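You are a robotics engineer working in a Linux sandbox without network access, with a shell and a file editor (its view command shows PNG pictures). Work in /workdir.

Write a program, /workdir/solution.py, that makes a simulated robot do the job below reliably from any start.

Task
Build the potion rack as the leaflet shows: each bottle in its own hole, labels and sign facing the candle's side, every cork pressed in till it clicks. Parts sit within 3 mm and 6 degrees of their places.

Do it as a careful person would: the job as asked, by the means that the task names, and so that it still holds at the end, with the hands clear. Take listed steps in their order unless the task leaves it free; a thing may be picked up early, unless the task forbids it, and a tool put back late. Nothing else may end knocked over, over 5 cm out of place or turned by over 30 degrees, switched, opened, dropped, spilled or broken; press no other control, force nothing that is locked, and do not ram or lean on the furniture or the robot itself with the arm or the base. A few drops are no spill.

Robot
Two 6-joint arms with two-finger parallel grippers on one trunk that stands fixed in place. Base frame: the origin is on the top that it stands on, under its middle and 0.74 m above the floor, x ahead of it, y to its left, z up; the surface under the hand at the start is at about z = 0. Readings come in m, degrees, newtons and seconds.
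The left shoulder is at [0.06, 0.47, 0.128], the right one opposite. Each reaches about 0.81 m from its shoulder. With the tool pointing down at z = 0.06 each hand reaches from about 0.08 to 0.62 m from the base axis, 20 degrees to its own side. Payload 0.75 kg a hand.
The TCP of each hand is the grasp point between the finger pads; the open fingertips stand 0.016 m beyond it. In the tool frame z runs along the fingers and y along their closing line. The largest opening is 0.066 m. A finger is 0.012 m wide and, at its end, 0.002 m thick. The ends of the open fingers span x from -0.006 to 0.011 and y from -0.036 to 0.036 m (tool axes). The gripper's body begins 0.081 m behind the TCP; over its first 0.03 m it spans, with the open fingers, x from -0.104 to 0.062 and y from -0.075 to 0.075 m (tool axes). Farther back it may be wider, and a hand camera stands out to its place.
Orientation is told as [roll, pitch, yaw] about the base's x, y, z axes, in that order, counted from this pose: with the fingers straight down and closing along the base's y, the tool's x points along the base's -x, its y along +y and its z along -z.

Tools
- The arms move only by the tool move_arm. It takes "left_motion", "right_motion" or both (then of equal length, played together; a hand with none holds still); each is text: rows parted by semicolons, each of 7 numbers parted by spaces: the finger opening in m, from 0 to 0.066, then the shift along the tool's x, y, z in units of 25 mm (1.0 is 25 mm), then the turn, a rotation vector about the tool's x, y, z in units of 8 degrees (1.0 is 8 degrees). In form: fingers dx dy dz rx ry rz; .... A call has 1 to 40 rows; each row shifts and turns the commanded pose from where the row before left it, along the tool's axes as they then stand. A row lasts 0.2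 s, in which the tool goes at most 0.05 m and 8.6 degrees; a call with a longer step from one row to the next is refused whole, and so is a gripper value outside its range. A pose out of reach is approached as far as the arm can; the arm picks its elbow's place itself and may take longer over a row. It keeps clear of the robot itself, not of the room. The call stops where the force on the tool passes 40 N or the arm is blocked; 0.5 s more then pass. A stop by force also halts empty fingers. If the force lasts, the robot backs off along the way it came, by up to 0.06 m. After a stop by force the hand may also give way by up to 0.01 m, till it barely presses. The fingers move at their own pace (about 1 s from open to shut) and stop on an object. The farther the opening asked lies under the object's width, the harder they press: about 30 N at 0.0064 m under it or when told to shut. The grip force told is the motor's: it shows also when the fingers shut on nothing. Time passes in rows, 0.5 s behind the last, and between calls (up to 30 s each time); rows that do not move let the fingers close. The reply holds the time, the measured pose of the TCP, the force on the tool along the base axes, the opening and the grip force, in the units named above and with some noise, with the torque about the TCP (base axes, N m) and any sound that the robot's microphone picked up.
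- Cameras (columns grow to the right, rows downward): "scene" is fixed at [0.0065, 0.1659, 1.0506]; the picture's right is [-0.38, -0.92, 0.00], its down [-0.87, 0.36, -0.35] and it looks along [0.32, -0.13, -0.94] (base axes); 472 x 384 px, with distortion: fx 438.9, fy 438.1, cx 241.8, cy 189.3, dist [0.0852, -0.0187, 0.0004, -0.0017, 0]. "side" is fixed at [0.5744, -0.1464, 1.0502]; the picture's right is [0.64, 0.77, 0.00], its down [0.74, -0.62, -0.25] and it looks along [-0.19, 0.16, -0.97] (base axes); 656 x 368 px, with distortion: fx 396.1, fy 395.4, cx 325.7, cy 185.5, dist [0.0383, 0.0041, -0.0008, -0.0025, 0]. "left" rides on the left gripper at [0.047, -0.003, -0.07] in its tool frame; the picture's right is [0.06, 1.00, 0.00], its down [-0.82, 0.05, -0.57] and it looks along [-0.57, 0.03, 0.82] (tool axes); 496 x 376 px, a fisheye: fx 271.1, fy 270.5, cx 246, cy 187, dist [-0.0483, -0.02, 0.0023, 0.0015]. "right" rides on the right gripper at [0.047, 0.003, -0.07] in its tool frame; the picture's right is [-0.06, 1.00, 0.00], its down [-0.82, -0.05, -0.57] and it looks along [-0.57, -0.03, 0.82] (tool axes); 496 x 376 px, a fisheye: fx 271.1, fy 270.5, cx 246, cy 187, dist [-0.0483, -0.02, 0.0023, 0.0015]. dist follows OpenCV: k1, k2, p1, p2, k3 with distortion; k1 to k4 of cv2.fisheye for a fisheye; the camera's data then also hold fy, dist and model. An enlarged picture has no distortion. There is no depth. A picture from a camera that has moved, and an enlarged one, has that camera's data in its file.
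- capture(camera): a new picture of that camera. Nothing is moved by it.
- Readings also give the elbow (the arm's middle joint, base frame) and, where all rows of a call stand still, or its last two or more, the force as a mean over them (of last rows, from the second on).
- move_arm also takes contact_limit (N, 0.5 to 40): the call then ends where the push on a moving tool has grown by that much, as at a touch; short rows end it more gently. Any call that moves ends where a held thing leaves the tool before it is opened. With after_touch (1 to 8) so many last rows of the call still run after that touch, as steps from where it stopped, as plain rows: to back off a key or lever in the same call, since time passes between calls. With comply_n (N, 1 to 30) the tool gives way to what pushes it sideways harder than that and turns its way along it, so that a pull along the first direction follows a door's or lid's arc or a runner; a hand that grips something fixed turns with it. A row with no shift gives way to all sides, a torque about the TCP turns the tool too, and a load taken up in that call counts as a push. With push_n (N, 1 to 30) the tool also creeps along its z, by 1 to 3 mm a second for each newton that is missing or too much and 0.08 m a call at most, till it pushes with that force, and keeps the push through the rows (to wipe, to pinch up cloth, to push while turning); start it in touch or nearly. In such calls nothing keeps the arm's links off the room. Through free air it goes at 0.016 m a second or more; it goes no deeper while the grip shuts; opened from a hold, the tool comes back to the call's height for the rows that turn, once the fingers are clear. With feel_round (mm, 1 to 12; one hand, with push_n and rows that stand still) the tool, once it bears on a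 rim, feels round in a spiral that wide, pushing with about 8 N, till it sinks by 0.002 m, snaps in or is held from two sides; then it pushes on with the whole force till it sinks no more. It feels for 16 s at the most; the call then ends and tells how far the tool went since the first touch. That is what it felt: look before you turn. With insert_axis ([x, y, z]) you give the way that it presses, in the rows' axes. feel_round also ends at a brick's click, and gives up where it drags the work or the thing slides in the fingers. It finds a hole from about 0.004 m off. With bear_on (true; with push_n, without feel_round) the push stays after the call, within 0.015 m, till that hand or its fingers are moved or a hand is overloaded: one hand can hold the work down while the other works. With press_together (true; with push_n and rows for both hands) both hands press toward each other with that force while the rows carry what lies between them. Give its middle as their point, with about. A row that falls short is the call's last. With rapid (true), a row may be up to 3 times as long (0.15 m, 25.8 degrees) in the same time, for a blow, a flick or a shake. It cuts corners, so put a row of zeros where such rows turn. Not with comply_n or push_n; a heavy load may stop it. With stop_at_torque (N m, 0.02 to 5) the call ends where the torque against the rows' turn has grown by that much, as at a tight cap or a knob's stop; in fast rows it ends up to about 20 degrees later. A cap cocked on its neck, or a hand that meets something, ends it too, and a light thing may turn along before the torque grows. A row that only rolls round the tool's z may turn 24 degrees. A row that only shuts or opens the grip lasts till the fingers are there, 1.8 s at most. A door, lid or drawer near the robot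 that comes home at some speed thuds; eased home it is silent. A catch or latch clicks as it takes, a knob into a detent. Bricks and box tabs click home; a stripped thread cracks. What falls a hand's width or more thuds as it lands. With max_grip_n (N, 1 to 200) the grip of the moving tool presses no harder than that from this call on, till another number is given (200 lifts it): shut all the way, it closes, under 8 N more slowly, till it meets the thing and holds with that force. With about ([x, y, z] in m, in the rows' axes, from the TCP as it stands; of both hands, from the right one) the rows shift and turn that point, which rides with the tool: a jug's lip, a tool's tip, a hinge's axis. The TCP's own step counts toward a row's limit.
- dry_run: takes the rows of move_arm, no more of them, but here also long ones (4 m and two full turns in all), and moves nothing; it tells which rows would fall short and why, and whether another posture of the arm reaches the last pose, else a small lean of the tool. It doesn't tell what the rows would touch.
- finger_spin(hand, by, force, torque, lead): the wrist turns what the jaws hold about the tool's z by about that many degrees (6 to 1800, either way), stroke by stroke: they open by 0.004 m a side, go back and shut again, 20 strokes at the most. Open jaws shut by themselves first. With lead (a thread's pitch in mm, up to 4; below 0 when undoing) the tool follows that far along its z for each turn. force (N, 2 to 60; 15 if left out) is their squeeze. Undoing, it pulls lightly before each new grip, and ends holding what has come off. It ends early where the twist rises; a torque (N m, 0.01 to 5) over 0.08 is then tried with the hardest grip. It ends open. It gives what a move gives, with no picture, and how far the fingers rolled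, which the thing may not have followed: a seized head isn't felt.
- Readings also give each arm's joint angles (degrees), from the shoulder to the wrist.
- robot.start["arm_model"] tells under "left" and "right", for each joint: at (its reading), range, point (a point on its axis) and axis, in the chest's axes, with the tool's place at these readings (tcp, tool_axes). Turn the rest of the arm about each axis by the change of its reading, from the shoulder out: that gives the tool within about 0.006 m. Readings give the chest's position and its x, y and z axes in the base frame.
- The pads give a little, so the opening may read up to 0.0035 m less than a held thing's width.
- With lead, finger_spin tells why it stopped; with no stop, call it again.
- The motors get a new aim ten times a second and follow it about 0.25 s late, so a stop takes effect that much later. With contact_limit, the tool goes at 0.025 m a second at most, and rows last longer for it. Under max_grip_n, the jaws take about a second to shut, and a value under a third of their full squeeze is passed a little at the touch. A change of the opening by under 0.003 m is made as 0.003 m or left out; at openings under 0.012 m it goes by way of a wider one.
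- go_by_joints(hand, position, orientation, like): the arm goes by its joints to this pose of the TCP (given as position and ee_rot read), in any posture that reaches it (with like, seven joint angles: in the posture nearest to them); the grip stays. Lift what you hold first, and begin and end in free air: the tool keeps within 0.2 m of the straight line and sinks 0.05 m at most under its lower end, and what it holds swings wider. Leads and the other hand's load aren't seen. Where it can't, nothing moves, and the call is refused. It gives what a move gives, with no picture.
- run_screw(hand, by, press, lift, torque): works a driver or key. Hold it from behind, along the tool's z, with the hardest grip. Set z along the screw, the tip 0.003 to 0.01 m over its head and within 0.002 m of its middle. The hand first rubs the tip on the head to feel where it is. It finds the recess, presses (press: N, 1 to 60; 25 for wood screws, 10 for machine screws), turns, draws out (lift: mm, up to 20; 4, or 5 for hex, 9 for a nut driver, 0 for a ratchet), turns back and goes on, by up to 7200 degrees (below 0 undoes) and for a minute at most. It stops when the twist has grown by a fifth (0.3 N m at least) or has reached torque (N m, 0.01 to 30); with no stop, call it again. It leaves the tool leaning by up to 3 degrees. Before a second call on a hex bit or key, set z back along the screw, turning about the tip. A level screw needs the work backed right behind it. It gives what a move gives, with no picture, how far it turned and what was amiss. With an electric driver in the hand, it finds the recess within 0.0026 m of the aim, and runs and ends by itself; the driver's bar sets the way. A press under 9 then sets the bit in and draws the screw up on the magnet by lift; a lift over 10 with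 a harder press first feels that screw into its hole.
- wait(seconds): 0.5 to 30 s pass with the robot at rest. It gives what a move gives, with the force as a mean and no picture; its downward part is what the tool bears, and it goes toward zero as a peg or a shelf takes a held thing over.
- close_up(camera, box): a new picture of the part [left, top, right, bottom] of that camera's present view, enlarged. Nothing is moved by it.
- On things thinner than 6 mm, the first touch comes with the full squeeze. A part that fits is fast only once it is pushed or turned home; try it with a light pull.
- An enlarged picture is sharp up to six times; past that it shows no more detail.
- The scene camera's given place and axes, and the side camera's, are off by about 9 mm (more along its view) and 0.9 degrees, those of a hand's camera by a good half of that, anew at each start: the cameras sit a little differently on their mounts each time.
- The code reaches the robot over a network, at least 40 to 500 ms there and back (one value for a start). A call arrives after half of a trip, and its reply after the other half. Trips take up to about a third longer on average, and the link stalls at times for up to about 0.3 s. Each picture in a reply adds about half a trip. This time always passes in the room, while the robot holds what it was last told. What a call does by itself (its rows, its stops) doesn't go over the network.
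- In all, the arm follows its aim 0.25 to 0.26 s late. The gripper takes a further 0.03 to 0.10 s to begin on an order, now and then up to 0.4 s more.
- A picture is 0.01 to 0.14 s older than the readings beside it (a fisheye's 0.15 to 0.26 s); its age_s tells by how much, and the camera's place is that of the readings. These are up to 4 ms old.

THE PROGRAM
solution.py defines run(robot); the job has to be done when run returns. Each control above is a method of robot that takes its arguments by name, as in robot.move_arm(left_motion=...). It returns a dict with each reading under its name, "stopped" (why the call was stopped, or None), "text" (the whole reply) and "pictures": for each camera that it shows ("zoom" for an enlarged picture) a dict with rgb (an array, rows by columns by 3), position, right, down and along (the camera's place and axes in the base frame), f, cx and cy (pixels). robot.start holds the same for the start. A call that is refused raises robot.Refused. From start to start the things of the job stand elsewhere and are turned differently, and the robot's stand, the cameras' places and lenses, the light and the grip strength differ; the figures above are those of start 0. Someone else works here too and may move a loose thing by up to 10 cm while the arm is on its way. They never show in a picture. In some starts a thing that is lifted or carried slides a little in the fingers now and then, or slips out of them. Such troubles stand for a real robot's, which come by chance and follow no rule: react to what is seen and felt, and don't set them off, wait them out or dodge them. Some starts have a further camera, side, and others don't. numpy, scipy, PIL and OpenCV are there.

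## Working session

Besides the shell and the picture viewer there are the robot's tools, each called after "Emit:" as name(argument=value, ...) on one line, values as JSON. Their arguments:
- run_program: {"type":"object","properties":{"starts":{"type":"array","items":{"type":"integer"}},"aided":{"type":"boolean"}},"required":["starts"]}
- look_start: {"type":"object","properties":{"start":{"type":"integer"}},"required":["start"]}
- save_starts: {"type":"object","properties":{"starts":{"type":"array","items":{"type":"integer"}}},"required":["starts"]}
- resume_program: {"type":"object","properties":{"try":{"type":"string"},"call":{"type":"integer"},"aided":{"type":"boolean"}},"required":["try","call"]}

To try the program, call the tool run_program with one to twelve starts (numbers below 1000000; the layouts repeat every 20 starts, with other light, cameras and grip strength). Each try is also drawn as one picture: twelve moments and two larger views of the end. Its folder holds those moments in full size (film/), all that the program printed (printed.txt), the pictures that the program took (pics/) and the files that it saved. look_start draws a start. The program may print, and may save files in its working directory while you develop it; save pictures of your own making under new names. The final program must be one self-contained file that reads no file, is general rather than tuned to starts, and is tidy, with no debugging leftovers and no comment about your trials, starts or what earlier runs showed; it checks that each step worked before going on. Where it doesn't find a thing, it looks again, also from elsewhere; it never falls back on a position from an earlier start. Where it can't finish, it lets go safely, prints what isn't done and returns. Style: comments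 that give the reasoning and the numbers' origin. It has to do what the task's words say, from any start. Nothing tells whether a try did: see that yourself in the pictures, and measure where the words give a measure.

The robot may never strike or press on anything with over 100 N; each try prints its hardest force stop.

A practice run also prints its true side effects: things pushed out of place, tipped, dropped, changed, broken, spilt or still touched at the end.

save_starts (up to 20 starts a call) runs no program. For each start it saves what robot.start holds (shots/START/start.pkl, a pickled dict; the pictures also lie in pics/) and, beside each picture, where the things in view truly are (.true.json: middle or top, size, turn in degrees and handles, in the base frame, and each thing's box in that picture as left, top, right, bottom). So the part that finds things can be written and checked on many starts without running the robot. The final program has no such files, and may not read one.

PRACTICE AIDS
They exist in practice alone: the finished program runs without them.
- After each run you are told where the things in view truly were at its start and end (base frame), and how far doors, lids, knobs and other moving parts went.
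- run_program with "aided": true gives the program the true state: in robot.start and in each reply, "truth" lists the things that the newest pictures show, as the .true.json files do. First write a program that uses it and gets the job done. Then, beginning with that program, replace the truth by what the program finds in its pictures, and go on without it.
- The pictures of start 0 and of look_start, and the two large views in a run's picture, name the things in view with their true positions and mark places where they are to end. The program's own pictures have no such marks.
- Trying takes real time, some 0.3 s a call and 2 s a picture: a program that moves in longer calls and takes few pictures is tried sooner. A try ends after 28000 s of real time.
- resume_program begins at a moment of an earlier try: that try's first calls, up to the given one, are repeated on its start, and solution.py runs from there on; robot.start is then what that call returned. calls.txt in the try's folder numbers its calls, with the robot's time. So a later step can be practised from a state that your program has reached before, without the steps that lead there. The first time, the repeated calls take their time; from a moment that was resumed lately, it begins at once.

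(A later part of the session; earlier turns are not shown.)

```bash
cd /workdir && cat src/62_kinds.py src/70_bench.py src/71_start.py src/72_plan.py
```

```text
# ------------------------------------------------------------------ parts and ways to hold them

PINCH = np.array([2.5, 0, 11]) * MM     # the middle of the patch that grips, 5 mm behind the fingertips
TIPS = np.array([2.8, 0, 16]) * MM      # the middle of the shut fingertips
Grasp = collections.namedtuple("Grasp", "T width cost")        # T is the tool's pose in the part's frame
# What gives a part away in a picture: colours, the point where they centre, their spread (mm), their least share.
Mark = collections.namedtuple("Mark", "tones point size share")
LEANS = np.array([0, 10, -10, 20, -20, 30, -30, 38, -38, 45, -45, 52, -52, 60, -60])
LEVEL = np.array([75, -75, 90, -90, 105, -105])         # for a part that lies
OVER = np.array([120, -120, 135, -135, 145, -145])      # for one that stands on its head


def grasps(point, yaws, width, leans, cost=0.0, back=0.0):
    """Grasps at a point (mm), closing along the part's y turned by each yaw, and leaning about that line. The
    fingers stay back by so many mm from their usual depth."""
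    turns = [rot("zy", yaw, lean) @ DOWN for yaw in yaws for lean in leans]
    return [Grasp(pose(R, np.multiply(point, MM) - R @ (PINCH + back * MM * EZ)), width * MM, cost) for R in turns]


class Kind:
    """entry is how far above its place (mm) a part first meets what takes it, and rests are the ways in which it
    can be at rest, each at several yaws. The shape is the same after each of so many turns about its z."""

    def __init__(self, name, shape, entry, ways, rests, mark, turns):
        self.name, self.shape, self.entry, self.rests, self.mark = name, shape, entry * MM, rests, mark
        self.grasps = [g for g in ways if shape.distance(apply(g.T, BODY_POINTS)).min() > 8 * MM]
        self.turns = np.array([pose(rot("z", 360 * i / turns)) for i in range(turns)])
        self.round, self.flat = turns > 4, np.ptp(shape.points, axis=0)[:2].min() < 0.01
        spans = [np.linspace(a, b, 2 + int((b - a) / 0.006)) for a, b in zip(shape.points.min(0), shape.points.max(0))]
        grid = np.array(list(itertools.product(*spans)))
        points = np.r_[shape.edges[:, :3], grid[np.abs(shape.distance(grid) + 2 * MM) < 2.5 * MM]]
        self.skin = points[np.unique((points / 0.004).round(), axis=0, return_index=True)[1]]


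def any_yaw(R, span=360, step=15):
    return [rot("z", yaw) @ R for yaw in range(0, span, step)]


SIDES, FACES = (0, 180), (90, 270)
UPRIGHT, LYING = np.eye(3), rot("y", 90)
QUARTERS = [pose(R) for R in any_yaw(UPRIGHT, step=90)]
FLAT = [any_yaw(rot("x", 90), step=10), any_yaw(rot("x", -90), step=10)]
END_KIND = Kind("end", END, 9, grasps((0, 0, 65), SIDES, 6, LEANS) + grasps((0, 0, 90), SIDES, 6, LEANS, 1.0), [],
                Mark(["black"], EZ * 0.04, 14, 0.5), 2)
SHELF_KIND = Kind("shelf", SHELF, 96, grasps((0, 0, 1), SIDES, 15, LEANS[:7]), [any_yaw(UPRIGHT, 180, 6)],
                  Mark(["orange"], SHELF.middle, 50, 0.5), 2)
SIGN_KIND = Kind("sign", SIGN, 22, grasps((0, 0, 24), FACES, 4, LEANS), [], Mark(["purple"], SIGN.middle, 40, 0.4), 2)
BOTTLE_KIND = Kind("bottle", BOTTLE, 22, grasps((0, 0, 42), SIDES + FACES, 30, np.r_[LEANS, LEVEL]),
                   [any_yaw(UPRIGHT, 90), any_yaw(LYING)], Mark(COLOURS, EZ * 0.04, 12, 0.05), 4)
# Distance is what one camera tells worst, and with the tool leaning back that would be sideways to the neck.
CORK_KIND = Kind("cork", CORK, 8, [g for lean in LEANS for g in grasps((0, 0, 15), [0], 19, [lean], 2 * ramp(lean, 5, -20))]
                 + grasps((0, 0, 13), [0], 19, LEVEL) + grasps((0, 0, 9), [0], 19, OVER, back=0.5), [[UPRIGHT], [rot("y", 180)], any_yaw(LYING, step=30)],
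                 Mark(["tan"], CORK.middle, 7, 0.5), 24)
CANDLE_KIND = Kind("candle", CANDLE, 9, grasps((0, 0, 32), [0], 16, np.r_[LEANS, LEVEL], back=1.5),
                   [[UPRIGHT], any_yaw(LYING)], Mark(["flame"], EZ * 0.051, 4, 0.02), 24)


class Part:
    """place is its pose in the finished rack, from the middle of the plinth's top; hosts are the parts that take
    it there, if other than the plinth."""

    def __init__(self, name, kind, place, hosts=(), T=None, colour=None):
        self.name, self.kind, self.shape, self.T, self.colour = name, kind, kind.shape, T, colour
        self.votes, self.last_seen = None, None     # for the label being on each face; where it was before it got lost
        self.place, self.hosts, self.placed = shift(*np.multiply(place, MM)), hosts, False
        self.turns = kind.turns if kind.round else kind.turns[:1]       # in which it may be set in its place

    @property
    def middle(self):
        return apply(self.T, self.shape.middle)

    def label_known(self):
        return self.votes is None or np.sum(self.votes > 0) == 1 or np.sum(self.votes < 0) == 3

    def lose(self):
        self.last_seen, self.T, self.placed = self.middle, None, False


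def kit(plinth):
    """The parts in the leaflet's order. The bottles run from left to right as in COLOURS, 46 mm apart."""
    ends = [Part(name + " end", END_KIND, (12, 97 * side, -9), T=plinth @ END_AT[side])
            for name, side in (("right", -1), ("left", 1))]
    shelf = Part("shelf", SHELF_KIND, (12, 0, 18), ends, plinth @ SHELF_AT)
    bottles = [Part(c + " bottle", BOTTLE_KIND, (12, 69 - 46 * i, 0), [shelf], colour=c)
               for i, c in enumerate(COLOURS)]
    corks = [Part(f"cork of the {b.name}", CORK_KIND, b.place[:3, 3] / MM + (0, 0, 58), [b]) for b in bottles]
    sign = Part("sign", SIGN_KIND, (12, 0, 92), ends, plinth @ SIGN_AT)
    return [*ends, shelf, *bottles, *corks, sign, Part("candle", CANDLE_KIND, (-29, -62, -9))]

# ------------------------------------------------------------------ the bench: what stands where

class Bench:
    def __init__(self, robot):
        self.arms = [Arm(robot, "right"), Arm(robot, "left")]
        self.plinth, self.parts, self.fixed = None, [], [STANDS]

    def lay_out(self, plinth):
        """plinth is where the kit is laid out, and rack where the plinth stands now: it isn't fixed."""
        self.plinth, self.rack, self.parts, self.fixed = plinth, plinth, kit(plinth), furniture(plinth)

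    def place_of(self, part):
        return self.rack @ part.place

    def other(self, arm):
        return self.arms[1 - self.arms.index(arm)]

    def holder(self, part):
        return next((arm for arm in self.arms if arm.held is part), None)

    def ground(self, point):
        """The height of the plinth, the board or the table under a point."""
        for shape, T in ((PLINTH, self.rack), (BOARD, self.plinth @ BOARD_AT)):
            if np.all(np.abs(apply(inv(T), point)[:2]) < shape.points.max(0)[:2]):
                return T[2, 3]
        return 0.0

    def off_rim(self, point):
        """The outward direction if a point is within 35 mm of the board's rim, else None."""
        T = self.plinth @ BOARD_AT
        local = apply(inv(T), point)[:2]
        beyond = np.abs(local) - BOARD.points.max(0)[:2]
        axis = beyond.argmax()
        return T[:3, axis] * np.sign(local[axis]) if abs(beyond[axis]) < 0.035 else None

    def things(self, *but):
        return [(p.shape, p.T) for p in self.parts if p.T is not None and p not in but and not self.holder(p)]

    def loads(self, *but):
        return [(arm.held.shape, arm.T @ arm.hold) for arm in self.arms if arm.held and arm.held not in but]

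    def obstacles(self, arm, *but):
        """What is in a hand's way; with no arm given, all but the hands and their loads."""
        others = [(HAND_SHAPE, self.other(arm).T)] + self.loads(arm.held) if arm else []
        return Obstacles(self.fixed + others + self.things(*but))

    def screens(self, views, *but):
        """All that may hide something in these views."""
        hands = {view.side: fingers_in(view) for view in views}
        hands.update({arm.side: (fingers_shape(arm.opening), arm.T) for arm in self.arms if arm.side not in hands})
        return list(hands.values()) + self.loads(*but) + self.fixed[:2] + self.things(*but)

    def vantage(self, point, distance, slants, worth=lambda sight: 0, *but):
        """The best place from which an empty hand's camera has a free sight of a point, between its open fingers
        and slanting by so many degrees from the vertical, as (arm, tool pose, direction of sight); or None."""
        free = [arm for arm in self.arms if not arm.held]
        options, obstacles = [], self.obstacles(free[0] if len(free) == 1 else None)
        for arm, yaw, slant, off in itertools.product(free, range(0, 360, 20), slants, (30, 10)):
            T = arm.eye_on(point, rot("zy", yaw, off - slant) @ DOWN, distance, off)
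            sight, strain = unit(point - (T @ arm.mount())[:3, 3]), arm.strain(T)
            way = distance_between(T, arm.T) + degrees_between(T, arm.T) / 300
            cost = strain + 2 * np.linalg.norm(T[:2, 3] - arm.shoulder[:2]) + 1.5 * way - worth(sight)
            if strain < 3 and cost < math.inf:
                options.append((cost, arm, T, sight))
        for _, arm, T, sight in sorted(options, key=lambda option: option[0]):
            eye = collections.namedtuple("Eye", "T")(T @ arm.mount())
            if not unseen(eye, point[None], self.fixed[:1] + self.things(*but), 0.015)[0]:
                if min(obstacles.hand(T, 0.066), obstacles.hand(raised(T, -0.03), 0.066)) > 0.012:
                    return arm, T, sight
        return None

    def stand_at(self, vantage):
        arm, T, sight = vantage
        arm.grip = 0.066
        self.travel(arm, T)
        return arm, sight

    def missing(self):
        return [part for part in self.parts if part.T is None]

    def is_vacant(self, point):
        return Obstacles(self.things()).clearance(point[None]) > 0

    def travel(self, arm, goal):
        """Take one arm to a pose, with the other one out of the way unless it holds something."""
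        other = self.other(arm)
        if not other.held and distance_between(other.T, other.home) > 0.05:
            self.go(other, other.home)
        self.go(arm, goal)

    def go(self, arm, goal):
        arm.witnessing = None
        must(arm.follow(Route(arm, goal, self.obstacles(arm)).legs()))

# ------------------------------------------------------------------ finding the kit and calibrating on it

KIT = (Shape().add(PLINTH).add(SHELF, SHELF_AT).add(BOARD, BOARD_AT).add(SIGN, SIGN_AT).add(END, END_AT[1])
       .add(END, END_AT[-1]).done())
# Looks at the kit for the left arm (the right one mirrors them), spread over the postures that the job needs: the
# point looked at (from the plinth, m), the tool's yaw, pitch and roll (degrees), and the distance (m).
CALIBRATION_LOOKS = (
    (-0.035, 0.06, 0, -20, -10, 0.26), (-0.035, 0.06, 0, 0, -30, 0.28), (-0.035, 0.06, -60, -40, 0, 0.3),
    (-0.035, 0.06, -90, -20, 0, 0.28), (-0.035, 0.06, 80, 5, 0, 0.28), (-0.04, 0.0, 0, 10, 0, 0.2),
    (-0.04, 0.0, -150, -10, 10, 0.2), (0.09, 0.22, 20, -10, 0, 0.26), (0.09, 0.22, -130, -25, 0, 0.26),
    (-0.07, 0.17, -60, -25, 0, 0.25), (-0.06, 0.1, 130, -10, -15, 0.24))


def kit_in(view):
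    """The plinth's pose as told by the orange shelf that lies before it, or None."""
    mask = cv2.morphologyEx(np.uint8(view.tone("orange") > 0.4), cv2.MORPH_CLOSE, np.ones((5, 5)))
    best = 0.06, None
    for contour in cv2.findContours(mask, cv2.RETR_EXTERNAL, cv2.CHAIN_APPROX_SIMPLE)[0]:
        (x, y), sides, angle = cv2.minAreaRect(np.float32(view.at_height(contour[:, 0], 0.02)[:, :2]))
        misfit = np.abs(np.sort(sides) - (0.054, 0.216)).sum()
        if misfit < best[0] and view.inside(contour, 2).all():
            yaw = (angle + 90 * (sides[0] > sides[1]) + 90) % 180 - 90
            best = misfit, pose(rot("z", yaw), (x, y, PLINTH_TOP + SHELF_AT[2, 3])) @ inv(SHELF_AT)
    return best[1]


def look_pose(arm, plinth, x, y, yaw, pitch, roll, distance):
    R = plinth[:3, :3] @ rot("zyx", arm.sign * yaw, pitch, arm.sign * roll) @ DOWN
    return lifted(arm, arm.eye_on(apply(plinth, (x, arm.sign * y, 0)), R, distance, 8), 0.16)


def balance(arm, plinth):
    """Set the camera's white balance by the board's wood, and give a wide view with that balance."""
    view = arm.look()
    grid = list(itertools.product(np.linspace(-0.13, 0.1, 24), np.linspace(-0.28, 0.28, 40), [BOARD_AT[2, 3]]))
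    pixels = view.project(apply(plinth, grid))
    colours = sample(view.picture["rgb"], pixels[view.inside(pixels)])
    arm.white = np.median(colours[colours[:, 0] >= np.percentile(colours[:, 0] - colours[:, 2], 30) + colours[:, 2]],
                          axis=0) / BOARD_RGB
    return arm.look()


def find_kit(bench, arm):
    """A wide view with the kit in it, and the plinth's pose there. The search begins in the middle of the stretch
    that both hands reach."""
    near = shift(0.31, -0.02, PLINTH_TOP) if bench.plinth is None else bench.plinth
    for x, y in ((0, 0), (0, -0.07), (0, 0.09), (0.07, 0), (-0.07, 0)):
        bench.travel(arm, look_pose(arm, shift(x, y) @ near, -0.05, 0.02, 0, -10, -12, 0.29))
        view = balance(arm, shift(x, y) @ near)
        for red in (1, 1.06, 0.94):
            seen = kit_in(View(view.picture, view.T, arm.white * (red, 1, 1)))
            if seen is not None and distance_between(seen, near) < 0.25:
                view = balance(arm, seen)
                fit = locate(KIT, seen, spread(3, 15), [view], [fingers_in(view)])
                if fit.support > 0.6 and fit.count > 120:
                    return view, fit.T
    raise Failure("the kit is not to be seen")


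def calibrate(bench):
    """The readings are off by millimetres and degrees, so each arm first learns its errors from its own camera."""
    calibration = None
    for arm in bench.arms:
        view, seen = find_kit(bench, arm)
        yaw = math.degrees(math.atan2(seen[1, 0], seen[0, 0]))
        calibration = calibration or Calibration(bench.arms, pose(rot("z", yaw), (*seen[:2, 3], PLINTH_TOP)))
        bench.lay_out(calibration.plinth(calibration.x))
        good = [calibration.sight(arm, view, KIT, view.q, [fingers_in(view)], seen)]
        openings = [0.066, 0.03]
        for look in CALIBRATION_LOOKS:
            bench.lay_out(calibration.plinth(calibration.x))
            T = look_pose(arm, bench.plinth, *look)
            if math.isinf(arm.strain(T)) or bench.obstacles(None).hand(raised(T, -0.06), 0.066) < 0:
                print('   skip', look)
                continue
            bench.travel(arm, T)
            if openings:
                arm.fingers(openings[0])
                view = arm.look(arm.T[:3, 3], 0.045)
                view.T = view.mount
                if calibration.sight(arm, view, fingers_shape(arm.opening), None, least=0.9):
                    openings.pop(0)
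                arm.fingers(0.066)
            view = arm.look()
            start = None if sum(good) > 3 else kit_in(view)
            good.append(calibration.sight(arm, view, KIT, view.q, [fingers_in(view), bench.fixed[0]], start))
        if sum(good) < 5 or 0.066 in openings:
            raise Failure(f"the {arm.side} camera gives too few clear views of the kit")
    bench.lay_out(calibration.plinth(calibration.x))
    return calibration

# ------------------------------------------------------------------ choosing hand and grasp

Hold = collections.namedtuple("Hold", "cost T opening")     # T is the part's pose, with the turn chosen if there are several
Move = collections.namedtuple("Move", "arm grasp start end final")
HOVER = 0.028           # how high above the mouth of its place a part is brought, with room for the arm's sag
MOVE_COST = 3.0         # as against the costs of a strained arm, a leaning tool or a tight fit, which reach about 3 each
GRAZE = 3 * MM          # as a last resort the hand may come that much too close, since it gives way by more
HAND_CORNERS = np.concatenate(BODY + [sections[-1] for sections in finger_sections(0.02)]) * MM


def standoff(part, grasp):
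    """How far back along the tool's z the fingertips are clear of the part, with 2 cm to spare."""
    points = apply(inv(grasp.T), part.kind.skin)
    return 0.036 - points[np.abs(points[:, 0]) < 0.035, 2].min()


class Stand:
    """A part at one pose, or at several that look alike, and what it costs to hold it there in each of some ways
    (arm, grasp). The part leaves or comes upright by rise, and the hand along its own z. The costs begin as lower
    bounds, and take in the obstacles when hold is asked."""

    def __init__(self, part, poses, ways, obstacles, rise=0.03, lean_cost=6):
        self.part, self.poses, self.ways, self.obstacles, self.rise = part, poses, ways, obstacles, rise
        self.rough, self.holds = [], {}
        floor = apply(poses[0], part.shape.points)[:, 2].min()
        for arm, own in itertools.groupby(ways, lambda way: way[0]):
            tools = poses @ np.array([grasp.T for _, grasp in own])[:, None]
            reach = np.maximum(arm.strain(shift(z=rise) @ tools), arm.strain(tools @ shift(z=-0.05)))
            # The fingers must close level on the part, or they would roll it.
            cost = arm.strain(tools) + 0.8 * reach + lean_cost * (1 + tools[..., 2, 2]) + 6 * np.abs(tools[..., 2, 1])
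            lowest = (tools[..., 2, :3] @ HAND_CORNERS.T).min(-1) + tools[..., 2, 3]
            self.rough += list(np.where(lowest > min(floor, BOARD_TOP) - GRAZE, cost, math.inf))
        self.costs = np.min(self.rough, 1)

    def hold(self, way):
        if way not in self.holds:
            grasp, best = self.ways[way][1], Hold(math.inf, None, None)
            for k, play in itertools.product(np.argsort(self.rough[way]), (16 * MM, 9 * MM)):
                cost, opening = self.rough[way][k] + 0.5 * (play < 0.01), min(grasp.width + play, 0.066)
                if cost < best.cost:
                    cost += self.crowding(self.poses[k] @ grasp.T, grasp, opening)
                    best = Hold(cost, self.poses[k], opening) if cost < best.cost else best
            self.holds[way], self.costs[way] = best, best.cost
        return self.holds[way]

    def crowding(self, tool, grasp, opening):
        back, least = standoff(self.part, grasp), math.inf
        for T in (tool, tool @ shift(z=-back / 2), tool @ shift(z=-back), raised(tool, self.rise)):
            least = min(least, self.obstacles.hand(T, opening))
            if least < -GRAZE:
                return math.inf
        return 3 * ramp(least, 5 * MM, 0) ** 2 + 15 * ramp(least, 0, -GRAZE)


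def stages(bench, part, ways, obstacles):
    """Stands on free spots of the board, where a part can be set down to be taken anew."""
    spots = apply(bench.plinth @ BOARD_AT, [(x, y, 0) for x in np.arange(-0.12, 0.1, 0.015) for y in np.arange(-0.27, 0.28, 0.015)])
    things = [(PLINTH, bench.rack), bench.fixed[1]] + bench.things(part)
    room = np.min([shape.distance(apply(inv(T), spots)) for shape, T in things], 0) - part.shape.radius
    stands = []
    for x, y in ((-0.1, 0), (-0.07, 0.15), (-0.07, -0.15), (0, 0.23), (0, -0.23), (-0.1, 0.26), (-0.1, -0.26)):
        worth = np.minimum(room, 0.04) - 0.25 * np.linalg.norm(spots - apply(bench.plinth, (x, y, 0)), axis=1)
        for R in sum(part.kind.rests, []) if room[worth.argmax()] > 0.003 else []:
            foot = np.r_[(R @ part.shape.middle)[:2], (part.shape.points @ R[2]).min()]
            stands.append(Stand(part, pose(R, spots[worth.argmax()] - foot) @ part.kind.turns, ways, obstacles))
    return stands


def cheapest_chain(start, goal, between, may_finish):
    """The cheapest moves from start to goal, three at most, as (cost, [(stand, way, stand), ...])."""
    stands, extra = [start] + between, MOVE_COST + np.array([grasp.cost for _, grasp in start.ways])
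    barred = np.array([0 if may_finish(stand) else math.inf for stand in stands])
    while True:
        costs, to_go, layers = np.array([stand.costs for stand in stands]), None, []
        for _ in range(3):
            arrive = goal.costs[None] if to_go is None else costs[1:] + to_go[1:, None]
            leave = costs + extra + arrive.min(0, initial=math.inf) + (barred[:, None] if to_go is None else 0)
            to_go = leave.min(1)
            layers.append((to_go[0], leave, arrive))
        count = int(np.argmin([layer[0] for layer in layers]))
        if math.isinf(layers[count][0]):
            return math.inf, []
        at, chain = 0, []
        for i in range(count, -1, -1):
            way = layers[i][1][at].argmin()
            after = layers[i][2][:, way].argmin() + 1
            chain.append((stands[at], way, stands[after] if i else goal))
            at = after
        unsure = [(stand, way) for a, way, b in chain for stand in (a, b) if way not in stand.holds]
        if not unsure:
            return layers[count][0], chain
        unsure[0][0].hold(unsure[0][1])


def next_move(bench, part, direct=True):
    """The first move of the cheapest way to bring a part to its place, from where it is or as it is held."""
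    kind, obstacles, holder = part.kind, bench.obstacles(None, part), bench.holder(part)
    ways = [(arm, grasp) for arm in bench.arms for grasp in kind.grasps]
    ways += [(holder, Grasp(inv(holder.hold), holder.grasp.width, 0))] if holder else []
    start = Stand(part, part.T @ part.turns, ways, obstacles)
    goal = Stand(part, bench.place_of(part) @ part.turns, ways, obstacles, kind.entry + HOVER, 15)
    if holder:
        start.costs[:], start.costs[-1] = math.inf, 0
        start.holds[len(ways) - 1] = Hold(0, part.T, holder.opening)

    def may_finish(stand):
        """A stand's turns ignore where a part's face is, which only an upright part can make up for."""
        return direct and part.label_known() if stand is start else kind.round or tilt_of(stand.poses[0]) < 1

    cost, chain = cheapest_chain(start, goal, [], may_finish)
    if cost > 2 * MOVE_COST:
        cost, chain = cheapest_chain(start, goal, stages(bench, part, ways, obstacles), may_finish)
    if not chain:
        raise Failure("no hand can bring the " + part.name + " to its place")
    print('plan', part.name, round(cost, 2), [(ways[w][0].side, Rotation.from_matrix(ways[w][1].T[:3,:3]@DOWN).as_euler('ZXY',degrees=True).round()[::2].tolist(), round(float(a.hold(w).cost), 1), round(float(b.hold(w).cost), 1), (b.hold(w).T[:3, 3] * 1000).round().tolist(), round(tilt_of(b.hold(w).T))) for a, w, b in chain])
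    _, way, end = chain[0]
    return Move(*ways[way], start.hold(way), end.hold(way), end is goal)
```

```bash
cd /workdir && cat src/73_search.py
```

```text
# ------------------------------------------------------------------ finding the loose parts

def covered(view, things):
    """Which pixels show one of these things."""
    mask = np.zeros(view.size[::-1], np.uint8)
    for points in (apply(T, corners) for shape, T in things for corners in shape.corners):
        a, b = (points[k] for k in np.triu_indices(len(points), 1))
        to_a, to_b = view.depth(a) - 0.02, view.depth(b) - 0.02         # cut off what is behind the camera
        cut = to_a * to_b < 0
        points = np.r_[points[view.depth(points) > 0.02], a[cut] + (b - a)[cut] * (to_a[cut] / (to_a - to_b)[cut])[:, None]]
        if len(points) > 2:
            cv2.fillConvexPoly(mask, cv2.convexHull(np.int32(view.project(points).clip(-3e4, 3e4))), 1)
    return mask


def corners_in(view, free, per_mm):
    """How densely edges of several directions meet. The wood's grain and the board's rim run one way only."""
    colour = cv2.GaussianBlur(view.colour, (0, 0), 1.2)
    gx, gy = (cv2.Sobel(colour, cv2.CV_32F, *order) / 8 / (colour[..., :1] + 25) for order in ((1, 0), (0, 1)))
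    strength = np.sqrt(np.sum(gx * gx + gy * gy, 2)) + 1e-6
    weight = ramp(strength, 0.01, 0.025) / strength ** 2 * free
    xx, xy, yy = (cv2.GaussianBlur(np.sum(a * b, 2) * weight, (0, 0), 8 * per_mm) for a, b in ((gx, gx), (gx, gy), (gy, gy)))
    return (xx + yy) / 2 - np.hypot((xx - yy) / 2, xy)


def cues(view, kind, known):
    """Pixels, off the known things, where a part of this kind may have its mark; the clearest first."""
    wide = view.f * MM / view.depth(view.at_height(view.size / 2, 0.02))
    view, per_mm = view.reduced(min(1, 2 / wide)), min(wide, 2)
    free = cv2.distanceTransform(1 - covered(view, known), cv2.DIST_L2, 3) > 4 * per_mm
    if kind is CORK_KIND:       # it has much the colour of the wood
        maps = [corners_in(view, free, per_mm)]
    else:
        maps = [cv2.GaussianBlur(view.tone(tone) * free, (0, 0), kind.mark.size * per_mm) for tone in kind.mark.tones]
    strength = np.max(maps, 0)
    peaks = (strength == cv2.dilate(strength, np.ones((int(25 * per_mm),) * 2))) & (strength > 0.05)
    rows, columns = np.nonzero(peaks)
    return np.c_[columns, rows][np.argsort(-strength[peaks])][:12] * wide / per_mm


def resting(bench, kind, R, view, pixel):
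    """The pose, turned as R, at which a part rests on what is under it and has its mark at that pixel."""
    height = -((kind.shape.points - kind.mark.point) @ R[2]).min()
    height += bench.ground(view.at_height(pixel, height + BOARD_TOP) + R @ (kind.shape.middle - kind.mark.point))
    return pose(R, view.at_height(pixel, height) - R @ kind.mark.point)


def merit(fit, kind):
    """The length of silhouette (mm) that was found, less about half of all that was looked for, so that a small
    outline doesn't win by fitting a detail of a large one; and less for the part's colour left just outside it."""
    if not fit.outlines:
        return -math.inf
    view, stray = fit.outlines[0].view, 0
    if kind is not CORK_KIND:
        per_mm = view.f * MM / view.depth(fit.T[:3, 3])
        outside = cv2.distanceTransform(1 - covered(view, [(kind.shape, fit.T)]), cv2.DIST_L2, 3) / per_mm
        tone = max((view.tone(tone) for tone in kind.mark.tones), key=lambda tone: tone[outside == 0].sum())
        stray = min(tone[(outside > 1.5) & (outside < 12)].sum() / per_mm ** 2 / 3, 30)
    return (fit.score - 0.45) * fit.outlines[0].length / MM - stray


def recognise(bench, view, pixel, kind, screens):
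    """The best fit of a kind of part, standing or lying in any way, with its mark near a pixel. It is sought in a
    reduced picture, where edges are caught from farther off."""
    point, fits = view.at_height(pixel, 0.03), []
    rim, scale = bench.off_rim(point), 55 * view.depth(point) / (view.f * kind.shape.radius)
    small = view.reduced(min(scale, 1))
    sideways = [0.8 * kind.mark.size] * 2
    cov = spread([1.5, 1.5, 5], sideways + [1]) if rim is None else spread([4, 4, 5], sideways + [2.5])
    for rest, lean in itertools.product(kind.rests, [0] if rim is None else [0, 14, 22]):
        if not lean or rest[0][2, 2] > 0.9:     # standing with one side on the board, it leans outward
            tilt = turn(np.cross(EZ, rim) * math.radians(lean)) if lean else UPRIGHT
            starts = [resting(bench, kind, tilt @ R, view, pixel) for R in rest]
            fits.append(locate(kind.shape, starts[0], cov, [small], screens, starts, 5))
            if abs(rest[0][2, 2]) < 0.1:        # a lying thing looks much the same end for end
                middle = fits[-1].T @ shift(z=0.41 * kind.shape.points[:, 2].max())
                flipped = pose(rot("z", 180) @ middle[:3, :3], middle[:3, 3]) @ inv(middle) @ fits[-1].T
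                fits.append(Fit(kind.shape, flipped, cov, [small], screens))
    fits = [Fit(kind.shape, resting(bench, kind, fit.T[:3, :3], view, view.project(apply(fit.T, kind.mark.point))),
                cov, [view], screens, fit.T, 3) for fit in fits]
    return max(fits, key=lambda fit: merit(fit, kind))


def tone_of(view, kind, T, screens):
    """Which of its kind's colours a part has, or None. Glare and mirrored wood count for no colour."""
    mask = covered(view, [(kind.shape, T)]) > covered(view, screens)
    shares = [view.tone(tone)[mask].sum() / max(mask.sum(), 1) for tone in kind.mark.tones] + [0]
    print('   tone', kind.name, np.round(shares, 2))
    second, best = np.argsort(shares)[-2:]
    return kind.mark.tones[best] if shares[best] > kind.mark.share + 2.5 * shares[second] else None


def lettering(view, T, screens):
    """For each quarter turn of a bottle's pose, 1 if that puts the label on its -x face, -1 if that face is plain
    and 0 if it can't be seen. A label's letters lie 34 to 42 mm up; plain faces measure under 0.03, labels over 0.1."""
    y, z = np.meshgrid(np.linspace(-10, 10, 61), np.linspace(34, 42, 17))
    light, votes = np.log(view.colour[..., 0] + 10), []
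    for quarter in QUARTERS:
        points = apply(T @ quarter, np.dstack([0 * y - 15, y, z]) * MM)
        pixels, facing = view.project(points), unit(points[8, 30] - view.T[:3, 3]) @ (T @ quarter)[:3, 0]
        if facing < 0.2 or not view.inside(pixels).all() or unseen(view, points[::4, ::6].reshape(-1, 3), screens).any():
            votes.append(0)
        else:
            face = sample(light, pixels)
            strokes = np.percentile(np.abs(face[:, 2:] - face[:, :-2]), 75)
            print('   strokes', round(facing, 2), round(strokes, 3))
            votes.append(int(strokes > 0.08) - int(strokes < 0.045))
    return np.array(votes)


def shown(fit):
    """The share of a fitted shape's silhouette that its view shows."""
    whole = fit.outlines and Outline(fit.outlines[0].view.widened(), fit.shape, fit.T).length
    return whole and fit.outlines[0].length / whole


def inspect(bench, kind, T):
    """Take a closer look, from up to three sides, at what seemed a part at T, and enter it if it is a missing one."""
    middle, sights = apply(T, kind.shape.middle), []
    for _ in range(3):
        vantage = bench.vantage(middle, 0.2 + 2 * kind.shape.radius, (20, 32), lambda sight: -crowded(sight, sights))
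        if vantage is None:
            return
        arm, sight = bench.stand_at(vantage)
        view = arm.look([middle], kind.shape.radius + 0.02)
        screens, pixel = bench.screens([view]), view.project(apply(T, kind.mark.point))
        seeds = [pixel] + sorted(cues(view, kind, screens), key=lambda cue: np.linalg.norm(cue - pixel))[:1]
        fit = max((recognise(bench, view, seed, kind, screens) for seed in seeds), key=lambda fit: merit(fit, kind))
        tone = tone_of(view, kind, fit.T, screens)
        snap(fit, 'inspect ' + kind.name, view)
        print('   inspect', kind.name, tone, round(fit.score, 2), round(shown(fit), 2), (apply(fit.T, kind.shape.middle) * 1000).round(1), round(tilt_of(fit.T)))
        if fit.score > 0.63 and merit(fit, kind) > 12 and shown(fit) > 0.75 and tone:
            for part in bench.missing():
                if part.kind is kind and part.colour in (None, tone):
                    part.T, part.votes = fit.T, lettering(view, fit.T, screens) if part.colour else None
                    break
            return
        if fit.score < 0.5 and not tone:
            return
        sights.append(sight)
        if fit.score > 0.6:
            T, middle = fit.T, apply(fit.T, kind.shape.middle)


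def crowded(sight, sights):
    """A cost for looking again from much the same side."""
    return sum(3 * ramp(sight @ other, 0.7, 1) if sight @ other < 0.99 else math.inf for other in sights)


def search(bench, near):
    """Look over the table, outward from a point, till no part is missing; then anew from other angles."""
    grid = apply(bench.plinth, list(itertools.product(np.arange(-11, 12) * 0.03, np.arange(-16, 17) * 0.03, [0.005])))
    grid = grid[[bench.obstacles(None).clearance(point[None]) > 0 for point in grid]]
    for slants in ((15, 25), (32, 40), (4, 20)):
        todo = grid
        while bench.missing() and len(todo):
            apart = np.linalg.norm(todo[:, None] - todo, axis=2)
            pick = np.argmax(ramp(apart, 0.15, 0.05) @ np.exp(-np.linalg.norm(todo - near, axis=1) / 0.2))
            point, seen = todo[pick], apart[pick] < 0.035
            vantage = bench.vantage(point, 0.36, slants)
            if vantage:
                arm, _ = bench.stand_at(vantage)
                view = arm.look([point], 0.17)
                screens = bench.screens([view])
                seen |= view.inside(view.project(todo), 45) & ~unseen(view, todo, screens, 0.012)
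                print('tile', arm.side, (point * 1000).round(), seen.sum(), len(todo))
                snap(None, 'tile', view)
                for kind, T in sightings(bench, view, screens):
                    if kind in [part.kind for part in bench.missing()] and bench.is_vacant(apply(T, kind.shape.middle)):
                        inspect(bench, kind, T)
            todo = todo[~seen]


def sightings(bench, view, screens):
    """What looks like a missing part in a wide view, as (kind, pose). Corks come last, since much looks like one."""
    found = []
    for kind in sorted({part.kind for part in bench.missing()}, key=lambda kind: -kind.shape.radius):
        for pixel in cues(view, kind, screens + bench.fixed[:-1] + [(k.shape, T) for k, T in found]):
            others = screens + [(k.shape, T) for k, T in found]
            if not sample(covered(view, others), [pixel])[0]:
                fit = recognise(bench, view, pixel, kind, others)
                if fit.score > 0.55 and merit(fit, kind) > 10 and tone_of(view, kind, fit.T, screens):
                    found.append((kind, fit.T))
    return found


def read_label(bench, part):
    """Look at a bottle's faces till the label shows or three of them are plain, and turn its pose to suit."""
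    sights = []
    while len(sights) < 5 and not part.label_known():
        unknown = np.array([(part.T @ quarter)[:3, 0] for quarter in QUARTERS])[part.votes == 0]
        vantage = bench.vantage(part.middle, 0.25, (25, 35, 45), lambda sight: (
            6 * ramp(unknown @ sight, 0.2, 0.33).sum() or -math.inf) - crowded(sight, sights), part)
        if vantage is None:
            break
        arm, sight = bench.stand_at(vantage)
        sights.append(sight)
        view = refind(bench, arm, part)[0]
        part.votes = part.votes + lettering(view, part.T, bench.screens([view], part))
    if part.label_known():
        quarter = part.votes.argmax()
        part.T, part.votes = part.T @ QUARTERS[quarter], np.roll(part.votes, -quarter)


def levelled(T, kind):
    """The nearest pose in which a part rests square on a flat top."""
    up = T[2, :3]
    ups = np.r_[np.eye(3), -np.eye(3)] if not kind.round else np.array([EZ, -EZ, unit(up * (1, 1, 0))])
    middle = T @ shift(*kind.shape.middle)
    return middle @ pose(turn(np.cross(ups[np.argmax(ups @ up)], up))) @ inv(middle) @ T


def refind(bench, arm, part):
    """Measure anew where a loose part is. If it isn't there any more, it counts as missing."""
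    views = pictures_of(arm, apply(part.T, part.shape.points), 0.012)
    screens, level = bench.screens(views, part), levelled(part.T, part.kind)
    fit = locate(part.shape, part.T, spread([1.5, 1.5, 2.5], [3, 3, 1.5]), views, screens)
    if part.kind.round and degrees_between(level, part.T) < 5:      # so small a thing shows its tilt poorly
        fit = max(Fit(part.shape, level, spread(0.3, [4, 4, 0.8]), views, screens, fit.T), fit,
                  key=lambda f: f.score - 0.08 * (f is fit))
    snap(fit, 'pre ' + part.name, views[0])
    print('   pre', part.name, round(fit.support, 2), round(fit.score, 2), fit.count, fmt(gap(fit.T, part.T)))
    if fit.score < 0.5 or fit.count < 30:
        part.lose()
        raise Failure("the " + part.name + " is not where it was")
    part.T = fit.T
    return views
```

```bash
cd /workdir && cat src/75_hands.py
```

```text
# ------------------------------------------------------------------ measuring what is held and where it goes

def pictures_of(arm, points, margin):
    """One enlarged picture of the points, or one of each end if they spread far along the rack."""
    y = points[:, 1] - points[:, 1].mean()
    groups = [points[y < -0.04], points[y > 0.04]] if np.ptp(y) > 0.18 else [points]
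    return [arm.look(group, margin) for group in groups]


def witnessed(bench, arm, points, margin):
    """The other hand's pictures of the points if it is watching, posed as this arm reckons."""
    other = bench.other(arm)
    views = [] if other.witnessing is None else pictures_of(other, points, margin + 0.006)
    for view in views:
        view.T = other.witnessing @ view.T
    return views


def post_witness(bench, arm, rack):
    """A flat part shows only its edge to the hand that holds it, so the other hand looks at its face. The rack, as
    this arm sees it, ties the two cameras together."""
    other = bench.other(arm)
    if other.witnessing is None:
        vantage = bench.vantage(apply(arm.T @ arm.hold, EZ * 0.015), 0.3, (40, 50, 60), lambda sight: 8 * abs(sight @ arm.T[:3, 1]))
        if vantage is None:
            return
        bench.stand_at(vantage)
    other.witnessing = rack @ inv(find_rack(bench, other))


def squared(hold, grasp):
    """A part's pose in the tool frame, once the flat pads have drawn it to their middle and turned it to face them."""
    G = hold @ grasp.T @ shift(*PINCH)
    return pose(turn(np.cross(G[:3, 1], EY)) @ G[:3, :3], G[:3, 3] * (1, 0, 1)) @ inv(G) @ hold


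def measure_hold(bench, arm, views=None):
    """Find how the part sits in the fingers. Mostly it has stayed as it was or slid down a little; between the pads it
    can also swivel, but hardly turn otherwise."""
    part, points = arm.held, apply(arm.T @ arm.hold, arm.held.shape.points)
    views = witnessed(bench, arm, points, 0.008) + (views or pictures_of(arm, points, 0.008))
    if not arm.grips(arm.grasp.width):
        raise Failure("the " + part.name + " has left the fingers")
    T, pinch, screens = arm.T @ squared(arm.hold, arm.grasp), arm.T @ shift(*PINCH), bench.screens(views, part)
    cov = about(spread([0.25, 1, 0.2], [0.8, 0.3, 0.8]), pinch, T) + spread(0, [0, 0, 2])
    fit = Fit(part.shape, T, cov, views, screens, widest=8)
    if fit.support < 0.85:
        slid = [pinch @ pose(rot("y", lean), EZ * z * MM) @ inv(pinch) @ T
                for lean in (0, -6, 6, -14, 14, -25, 25) for z in (0, -4, 4, -8, 8, -13, 13)]
        other = locate(part.shape, T, about(spread([0.25, 3, 0.2], [2, 0.3, 2]), pinch, T), views, screens, slid, 5)
        if other.score > fit.score + 0.08 and other.length_found() > fit.length_found():
            fit = other
    snap(fit, 'hold ' + part.name)
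    print('   hold', part.name, round(fit.support, 2), round(fit.score, 2), fmt(gap(inv(arm.T) @ fit.T, inv(arm.T) @ T)), arm.opening)
    arm.hold = inv(arm.T) @ fit.T


def find_rack(bench, arm, views=()):
    """The plinth's pose as this arm sees it now, from all that has been built on it."""
    placed, rack = [p for p in bench.parts if p.placed], Shape().add(PLINTH)
    for p in placed:
        rack.add(p.shape, p.place)
    views = [arm.look(apply(bench.rack, rack.done().points), 0.01), *views]
    screens = bench.screens(views, *placed)
    fit = locate(rack, bench.rack, spread([0.15, 0.15, 0.35], 1.5), views, screens)
    if fit.support < 0.6:
        fit = max(fit, locate(rack, bench.rack, spread([0.15, 0.15, 3], [10, 6, 1.5]), views, screens), key=lambda f: f.score)
    snap(fit, 'rack')
    print('   rack', arm.side, round(fit.support, 2), fmt(gap(fit.T, bench.rack)))
    if fit.support < 0.4:
        raise Failure("the rack is not to be seen")
    # The parts have a few mm of play, so the plinth alone has the last word.
    plinth = Fit(PLINTH, fit.T, spread([0.1, 0.1, 0.3], [1.5, 1.5, 0.3]), views, screens + [(p.shape, fit.T @ p.place) for p in placed], widest=6)
    print('   plinth', round(plinth.support, 2), fmt(gap(plinth.T, fit.T))[2:])
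    return plinth.T if plinth.support > 0.8 else fit.T


def sight_place(bench, arm, witness):
    """Measure the hold, and the held part's place as this arm sees it now. Also tells by how much the parts that
    take it have shifted its mouth, since they have some play."""
    part = arm.held
    foot = apply(raised(bench.place_of(part), part.kind.entry), part.shape.points[part.shape.points[:, 2] < 0.012])
    views = pictures_of(arm, np.r_[apply(arm.T @ arm.hold, part.shape.points), foot], 0.015)
    rack, offsets = find_rack(bench, arm, views), []
    if witness:
        post_witness(bench, arm, rack)
        views = pictures_of(arm, np.r_[apply(arm.T @ arm.hold, part.shape.points), foot], 0.015)
    measure_hold(bench, arm, views)
    views = views + witnessed(bench, arm, foot, 0.02) * bool(part.hosts)
    for host in part.hosts:
        T, mouth = rack @ host.place, EZ * (part.place[2, 3] + part.kind.entry - host.place[2, 3])
        play = spread([1.2 if host.kind is END_KIND else 0.3, 0.4, 0.5], [0.8, 1.0, 0.3])
        fit = locate(host.shape, T, play, views, bench.screens(views, host))
        offsets += [apply(fit.T, mouth) - apply(T, mouth)] * bool(fit.support > 0.55)
        snap(fit, 'host ' + host.name)
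        print('   host', host.name, round(fit.support, 2), (1000 * (apply(fit.T, mouth) - apply(T, mouth))).round(2))
    return rack @ part.place, shift(*np.mean(offsets or [np.zeros(3)], axis=0))


def measure_placed(bench, arm, part):
    """Measure a part that should be in its place; gives its pose and its place as this arm sees them."""
    points = apply(bench.place_of(part), part.shape.points)
    views = pictures_of(arm, points, 0.015)
    rack = find_rack(bench, arm, views)
    views, T = witnessed(bench, arm, points, 0.01) + views, rack @ part.place
    fit = locate(part.shape, T, spread(1.5, 1.5), views, bench.screens(views, part))
    off = apply(fit.T, part.shape.middle) - apply(T, part.shape.middle)
    snap(fit, 'check ' + part.name)
    print('   CHECK', part.name, round(fit.support, 2), round(fit.score, 2), fmt(gap(fit.T, T))[:3], (off * 1000).round(1))
    part.T = bench.rack @ inv(rack) @ fit.T
    if fit.score < 0.45:
        part.lose()
        raise Failure("the " + part.name + " is not in its place")
    return fit.T, T


def sits(bench, part):
    """Whether a part is within about two thirds of the 3 mm and 6 degrees allowed."""
    off = inv(bench.place_of(part)) @ part.T
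    turned = tilt_of(off) if part.kind.round else min(degrees_between(off, T) for T in part.turns)
    return np.linalg.norm(apply(off, part.shape.middle) - part.shape.middle) < 2.2 * MM and turned < 4


# ------------------------------------------------------------------ picking up and setting down

WRIGGLES = [pose(rot("z", 2)), shift(y=2 * MM), shift(x=2 * MM), pose(rot("x", 2)), pose(rot("z", 4))]


def is_engaged(bench, part):
    """Whether a part's foot is already in what takes it."""
    off = (inv(bench.place_of(part)) @ part.T)[:3, 3]
    return math.hypot(*off[:2]) < 4 * MM and off[2] < part.kind.entry - 2 * MM and tilt_of(part.T) < 20


def pick(bench, move, part):
    arm, grasp = move.arm, move.grasp
    part.T, back = move.start.T, standoff(part, grasp)
    arm.grip = move.start.opening
    bench.travel(arm, part.T @ grasp.T @ shift(z=-back))
    refind(bench, arm, part)
    if distance_between(part.T, move.start.T) > 6 * MM or degrees_between(part.T, move.start.T) > 8:
        raise Failure("the " + part.name + " has moved")
    T = part.T @ grasp.T
    must(arm.move(T @ shift(z=0.012 - back)))
    stopped = arm.move(T, 0.008)
    e = gap(arm.T, T)
    if not stopped and distance_between(arm.T, T) < 7 * MM:
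        arm.steer(PINCH, apply(T, PINCH), 1.2 * MM, 1.2 * MM)
    print('   at grasp', fmt(e), arm.count, fmt(gap(arm.T, T)))
    if distance_between(arm.T, T) < 4 * MM:
        arm.fingers(0)
    if not arm.grips(grasp.width) or arm.grip > 0:
        print('   missed', arm.opening)
        let_go(arm, move.start.opening, back)
        raise Failure("the fingers missed the " + part.name)
    arm.held, arm.grasp, arm.hold = part, grasp, squared(inv(arm.T) @ part.T, grasp)
    if not is_engaged(bench, part):
        must(arm.move(raised(arm.T, 0.035), 0.008))
        measure_hold(bench, arm)
        part.T = arm.T @ arm.hold


def let_go(arm, opening, back):
    arm.fingers(opening)
    if arm.held:
        arm.held.T, arm.held = arm.T @ arm.hold, None
    must(arm.move(arm.T @ shift(z=-back), 0.008))


def lower(arm, hold, T, depth):
    """Line what is held (hold is its pose in the tool frame) up over a pose, then lower it by the shoulder alone,
    which keeps it on a known arc. Tells how far below the pose it got."""
    q = arm.joints_for(T @ inv(hold)) + (0, 1.2, 0, 0, 0, 0)
    must(arm.drive([arm.q + (q - arm.q) * t for t in (0.25, 0.5, 0.75, 1)]))
    arm.line_up(hold[:3, 3], T[:3, 3], 0.4 * MM, 2.5 * MM)
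    print('      lined', arm.count, end='')
    return sink(arm, hold, T, depth)


def sink(arm, hold, T, depth):
    """Go on down till it is that deep or bears on something. The arm yields about 1 mm a newton, so stopping when
    it lags by 5 mm keeps the touch light."""
    tip, log = hold[:3, 3], []
    lever = np.linalg.norm(arm.levers(tip, arm.q)[:, 1])
    while True:
        log.append(fmt(gap(arm.T @ hold, T))[3:].round(1))
        lag, sunk = arm.q[1] + arm.trail[0, 1] - arm.backward(arm.aim)[1], T[2, 3] - apply(arm.T, tip)[2]
        if sunk > depth or lag * lever > 5 * MM:
            print('      sink', *log, arm.force)
            return sunk
        must(arm.push_joints([0, -3 * MM / lever, 0, 0, 0, 0], 2))


def wriggle(arm, step):
    pivot, aim = shift(*apply(arm.aim, arm.hold[:3, 3])), arm.aim
    aside = pivot @ step @ inv(pivot) @ aim
    print('      wriggle')
    must(arm.play([aside, aside, blend(aim, aside, -1), blend(aim, aside, -1), aim]))


def try_mouth(arm, mouth, depth):
    """Whether the held part goes that deep into the mouth of its place. If it is caught a little way in, it is
    wriggled, since pulling it out would lift what it is caught in; but a round one would only swivel."""
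    sunk = lower(arm, arm.hold, mouth, depth)
    for step in WRIGGLES * (not arm.held.kind.round):
        if 0.9 * MM < sunk < depth:
            wriggle(arm, step)
            sunk = sink(arm, arm.hold, mouth, depth)
    return sunk > depth


def thread(bench, arm, turned):
    """Get the held part into the mouth of its place; gives the place and the mouth's shift as this arm sees them."""
    part, planned = arm.held, arm.hold
    foot = part.shape.points[part.shape.points[:, 2] < 0.5 * MM]
    for again in range(3):
        place, aside = sight_place(bench, arm, part.kind.flat or again)
        if degrees_between(arm.hold, planned) > 6 or distance_between(arm.hold, planned) > 8 * MM:
            raise Failure("the " + part.name + " has shifted in the fingers")
        mouth = raised(aside @ place @ turned, part.kind.entry)
        for x, y in np.array([(0, 0), (0, -0.6), (0, 0.6)]) * MM:
            if try_mouth(arm, shift(x, y) @ mouth, 4.5 * MM):
                measure_hold(bench, arm)
                print('   in', fmt(gap(arm.T @ arm.hold, mouth)))
                if apply(arm.T @ arm.hold, foot)[:, 2].max() < mouth[2, 3] - 2.5 * MM:
                    return place, aside
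                break
        must(arm.move(raised(arm.T, mouth[2, 3] + HOVER - (arm.T @ arm.hold)[2, 3]), 0.006))
    raise Failure("the " + part.name + " does not go in")


def seat(arm, goal):
    """Take a threaded part down to its place, in stretches short enough to keep the push light if it jams."""
    wriggles = list(WRIGGLES)
    for T in line(arm.T, goal @ inv(arm.hold), 0.015, 90):
        must(arm.move(T, 0.005, free=False))
        while arm.T[2, 3] - T[2, 3] > 4 * MM and wriggles:
            wriggle(arm, wriggles.pop(0))
        if arm.T[2, 3] - T[2, 3] > 4 * MM:
            raise Failure("the " + arm.held.name + " jams")
    print('   down', fmt(gap(arm.T @ arm.hold, goal)), arm.force)
    arm.steer(PINCH, apply(goal @ inv(arm.hold), PINCH), 0.8 * MM, 2 * MM)
    print('   down', arm.count, fmt(gap(arm.T @ arm.hold, goal)), arm.force)


def set_in(bench, move):
    arm, part = move.arm, move.arm.held
    turned = inv(bench.place_of(part)) @ move.end.T
    if is_engaged(bench, part):
        place, aside = sight_place(bench, arm, part.kind.flat)
    else:
        bench.travel(arm, raised(move.end.T, part.kind.entry + HOVER) @ inv(arm.hold))
        place, aside = thread(bench, arm, turned)
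    seat(arm, (aside @ place if part.kind is CORK_KIND else place) @ turned)      # the others draw their hosts along
    let_go(arm, move.end.opening, standoff(part, move.grasp))
    measure_placed(bench, arm, part)
    if part.kind is not CORK_KIND:
        if not sits(bench, part):
            raise Failure("the " + part.name + " does not sit in its place")
        part.T, part.placed = bench.place_of(part), True


def is_plugged(bench, part):
    """Whether a part is a cork that stands straight in its bottle's neck. Unpressed, it stands 1.2 mm proud."""
    return part.kind is CORK_KIND and is_engaged(bench, part) and tilt_of(part.T) < 8 and (
        part.T[2, 3] < bench.place_of(part)[2, 3] + 3.5 * MM)


def press_home(bench, part):
    """Press a cork in with the shut fingertips till it clicks, which takes about 20 N. Held by its sides, it would
    slide in the fingers."""
    top, obstacles, options = part.T @ shift(z=CORK.points[:, 2].max()), bench.obstacles(None, part), []
    for arm, yaw, lean in itertools.product(bench.arms, range(0, 360, 15), LEANS[:5]):
        R = rot("zy", yaw, lean) @ DOWN
        T = pose(R, top[:3, 3] - R @ TIPS)
        cost = arm.strain(T) + arm.strain(raised(T, 0.05)) + abs(lean) / 8 + distance_between(T, arm.T)
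        if cost < math.inf:
            options.append((cost + degrees_between(T, arm.T) / 300 + 9 * ramp(obstacles.hand(T, 0), 8 * MM, 0), arm, T))
    _, arm, T = min(options, key=lambda option: option[0])
    print('press', arm.side, round(_, 2), round(180 - tilt_of(T)))
    arm.grip = 0.035
    bench.travel(arm, raised(T, 0.045))
    top = shift(*apply(measure_placed(bench, arm, part)[0], EZ * CORK.points[:, 2].max()))
    if not is_plugged(bench, part):
        raise Failure("the " + part.name + " is not straight in the neck")
    arm.fingers(0)
    try:
        if lower(arm, pose(T[:3, :3].T, TIPS), top, 4 * MM) > 4 * MM:
            raise Failure("the fingertips missed the " + part.name)
        for _ in range(16):
            print('      ', ((apply(arm.T, TIPS) - top[:3, 3]) * 1000).round(1), arm.force, (arm.backward(arm.aim) - arm.q).round(2))
            part.placed = "snap" in arm.reply.get("heard", "")
            if part.placed or arm.force[2] > 35:        # the robot stops by itself at 40 N
                break
            must(arm.bear_down(TIPS, top[:3, 3], 3))
    finally:
        arm.move(raised(arm.T, 0.045), 0.008)
    if not part.placed:
        raise Failure("the " + part.name + " did not click")
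    part.T = bench.place_of(part)


def put_down(bench, move):
    arm, part = move.arm, move.arm.held
    bench.travel(arm, raised(move.end.T, HOVER) @ inv(arm.hold))
    measure_hold(bench, arm)
    lower(arm, arm.hold, move.end.T, 4 * MM)
    let_go(arm, move.end.opening, standoff(part, move.grasp))
    part.T = move.end.T
    refind(bench, arm, part)
```

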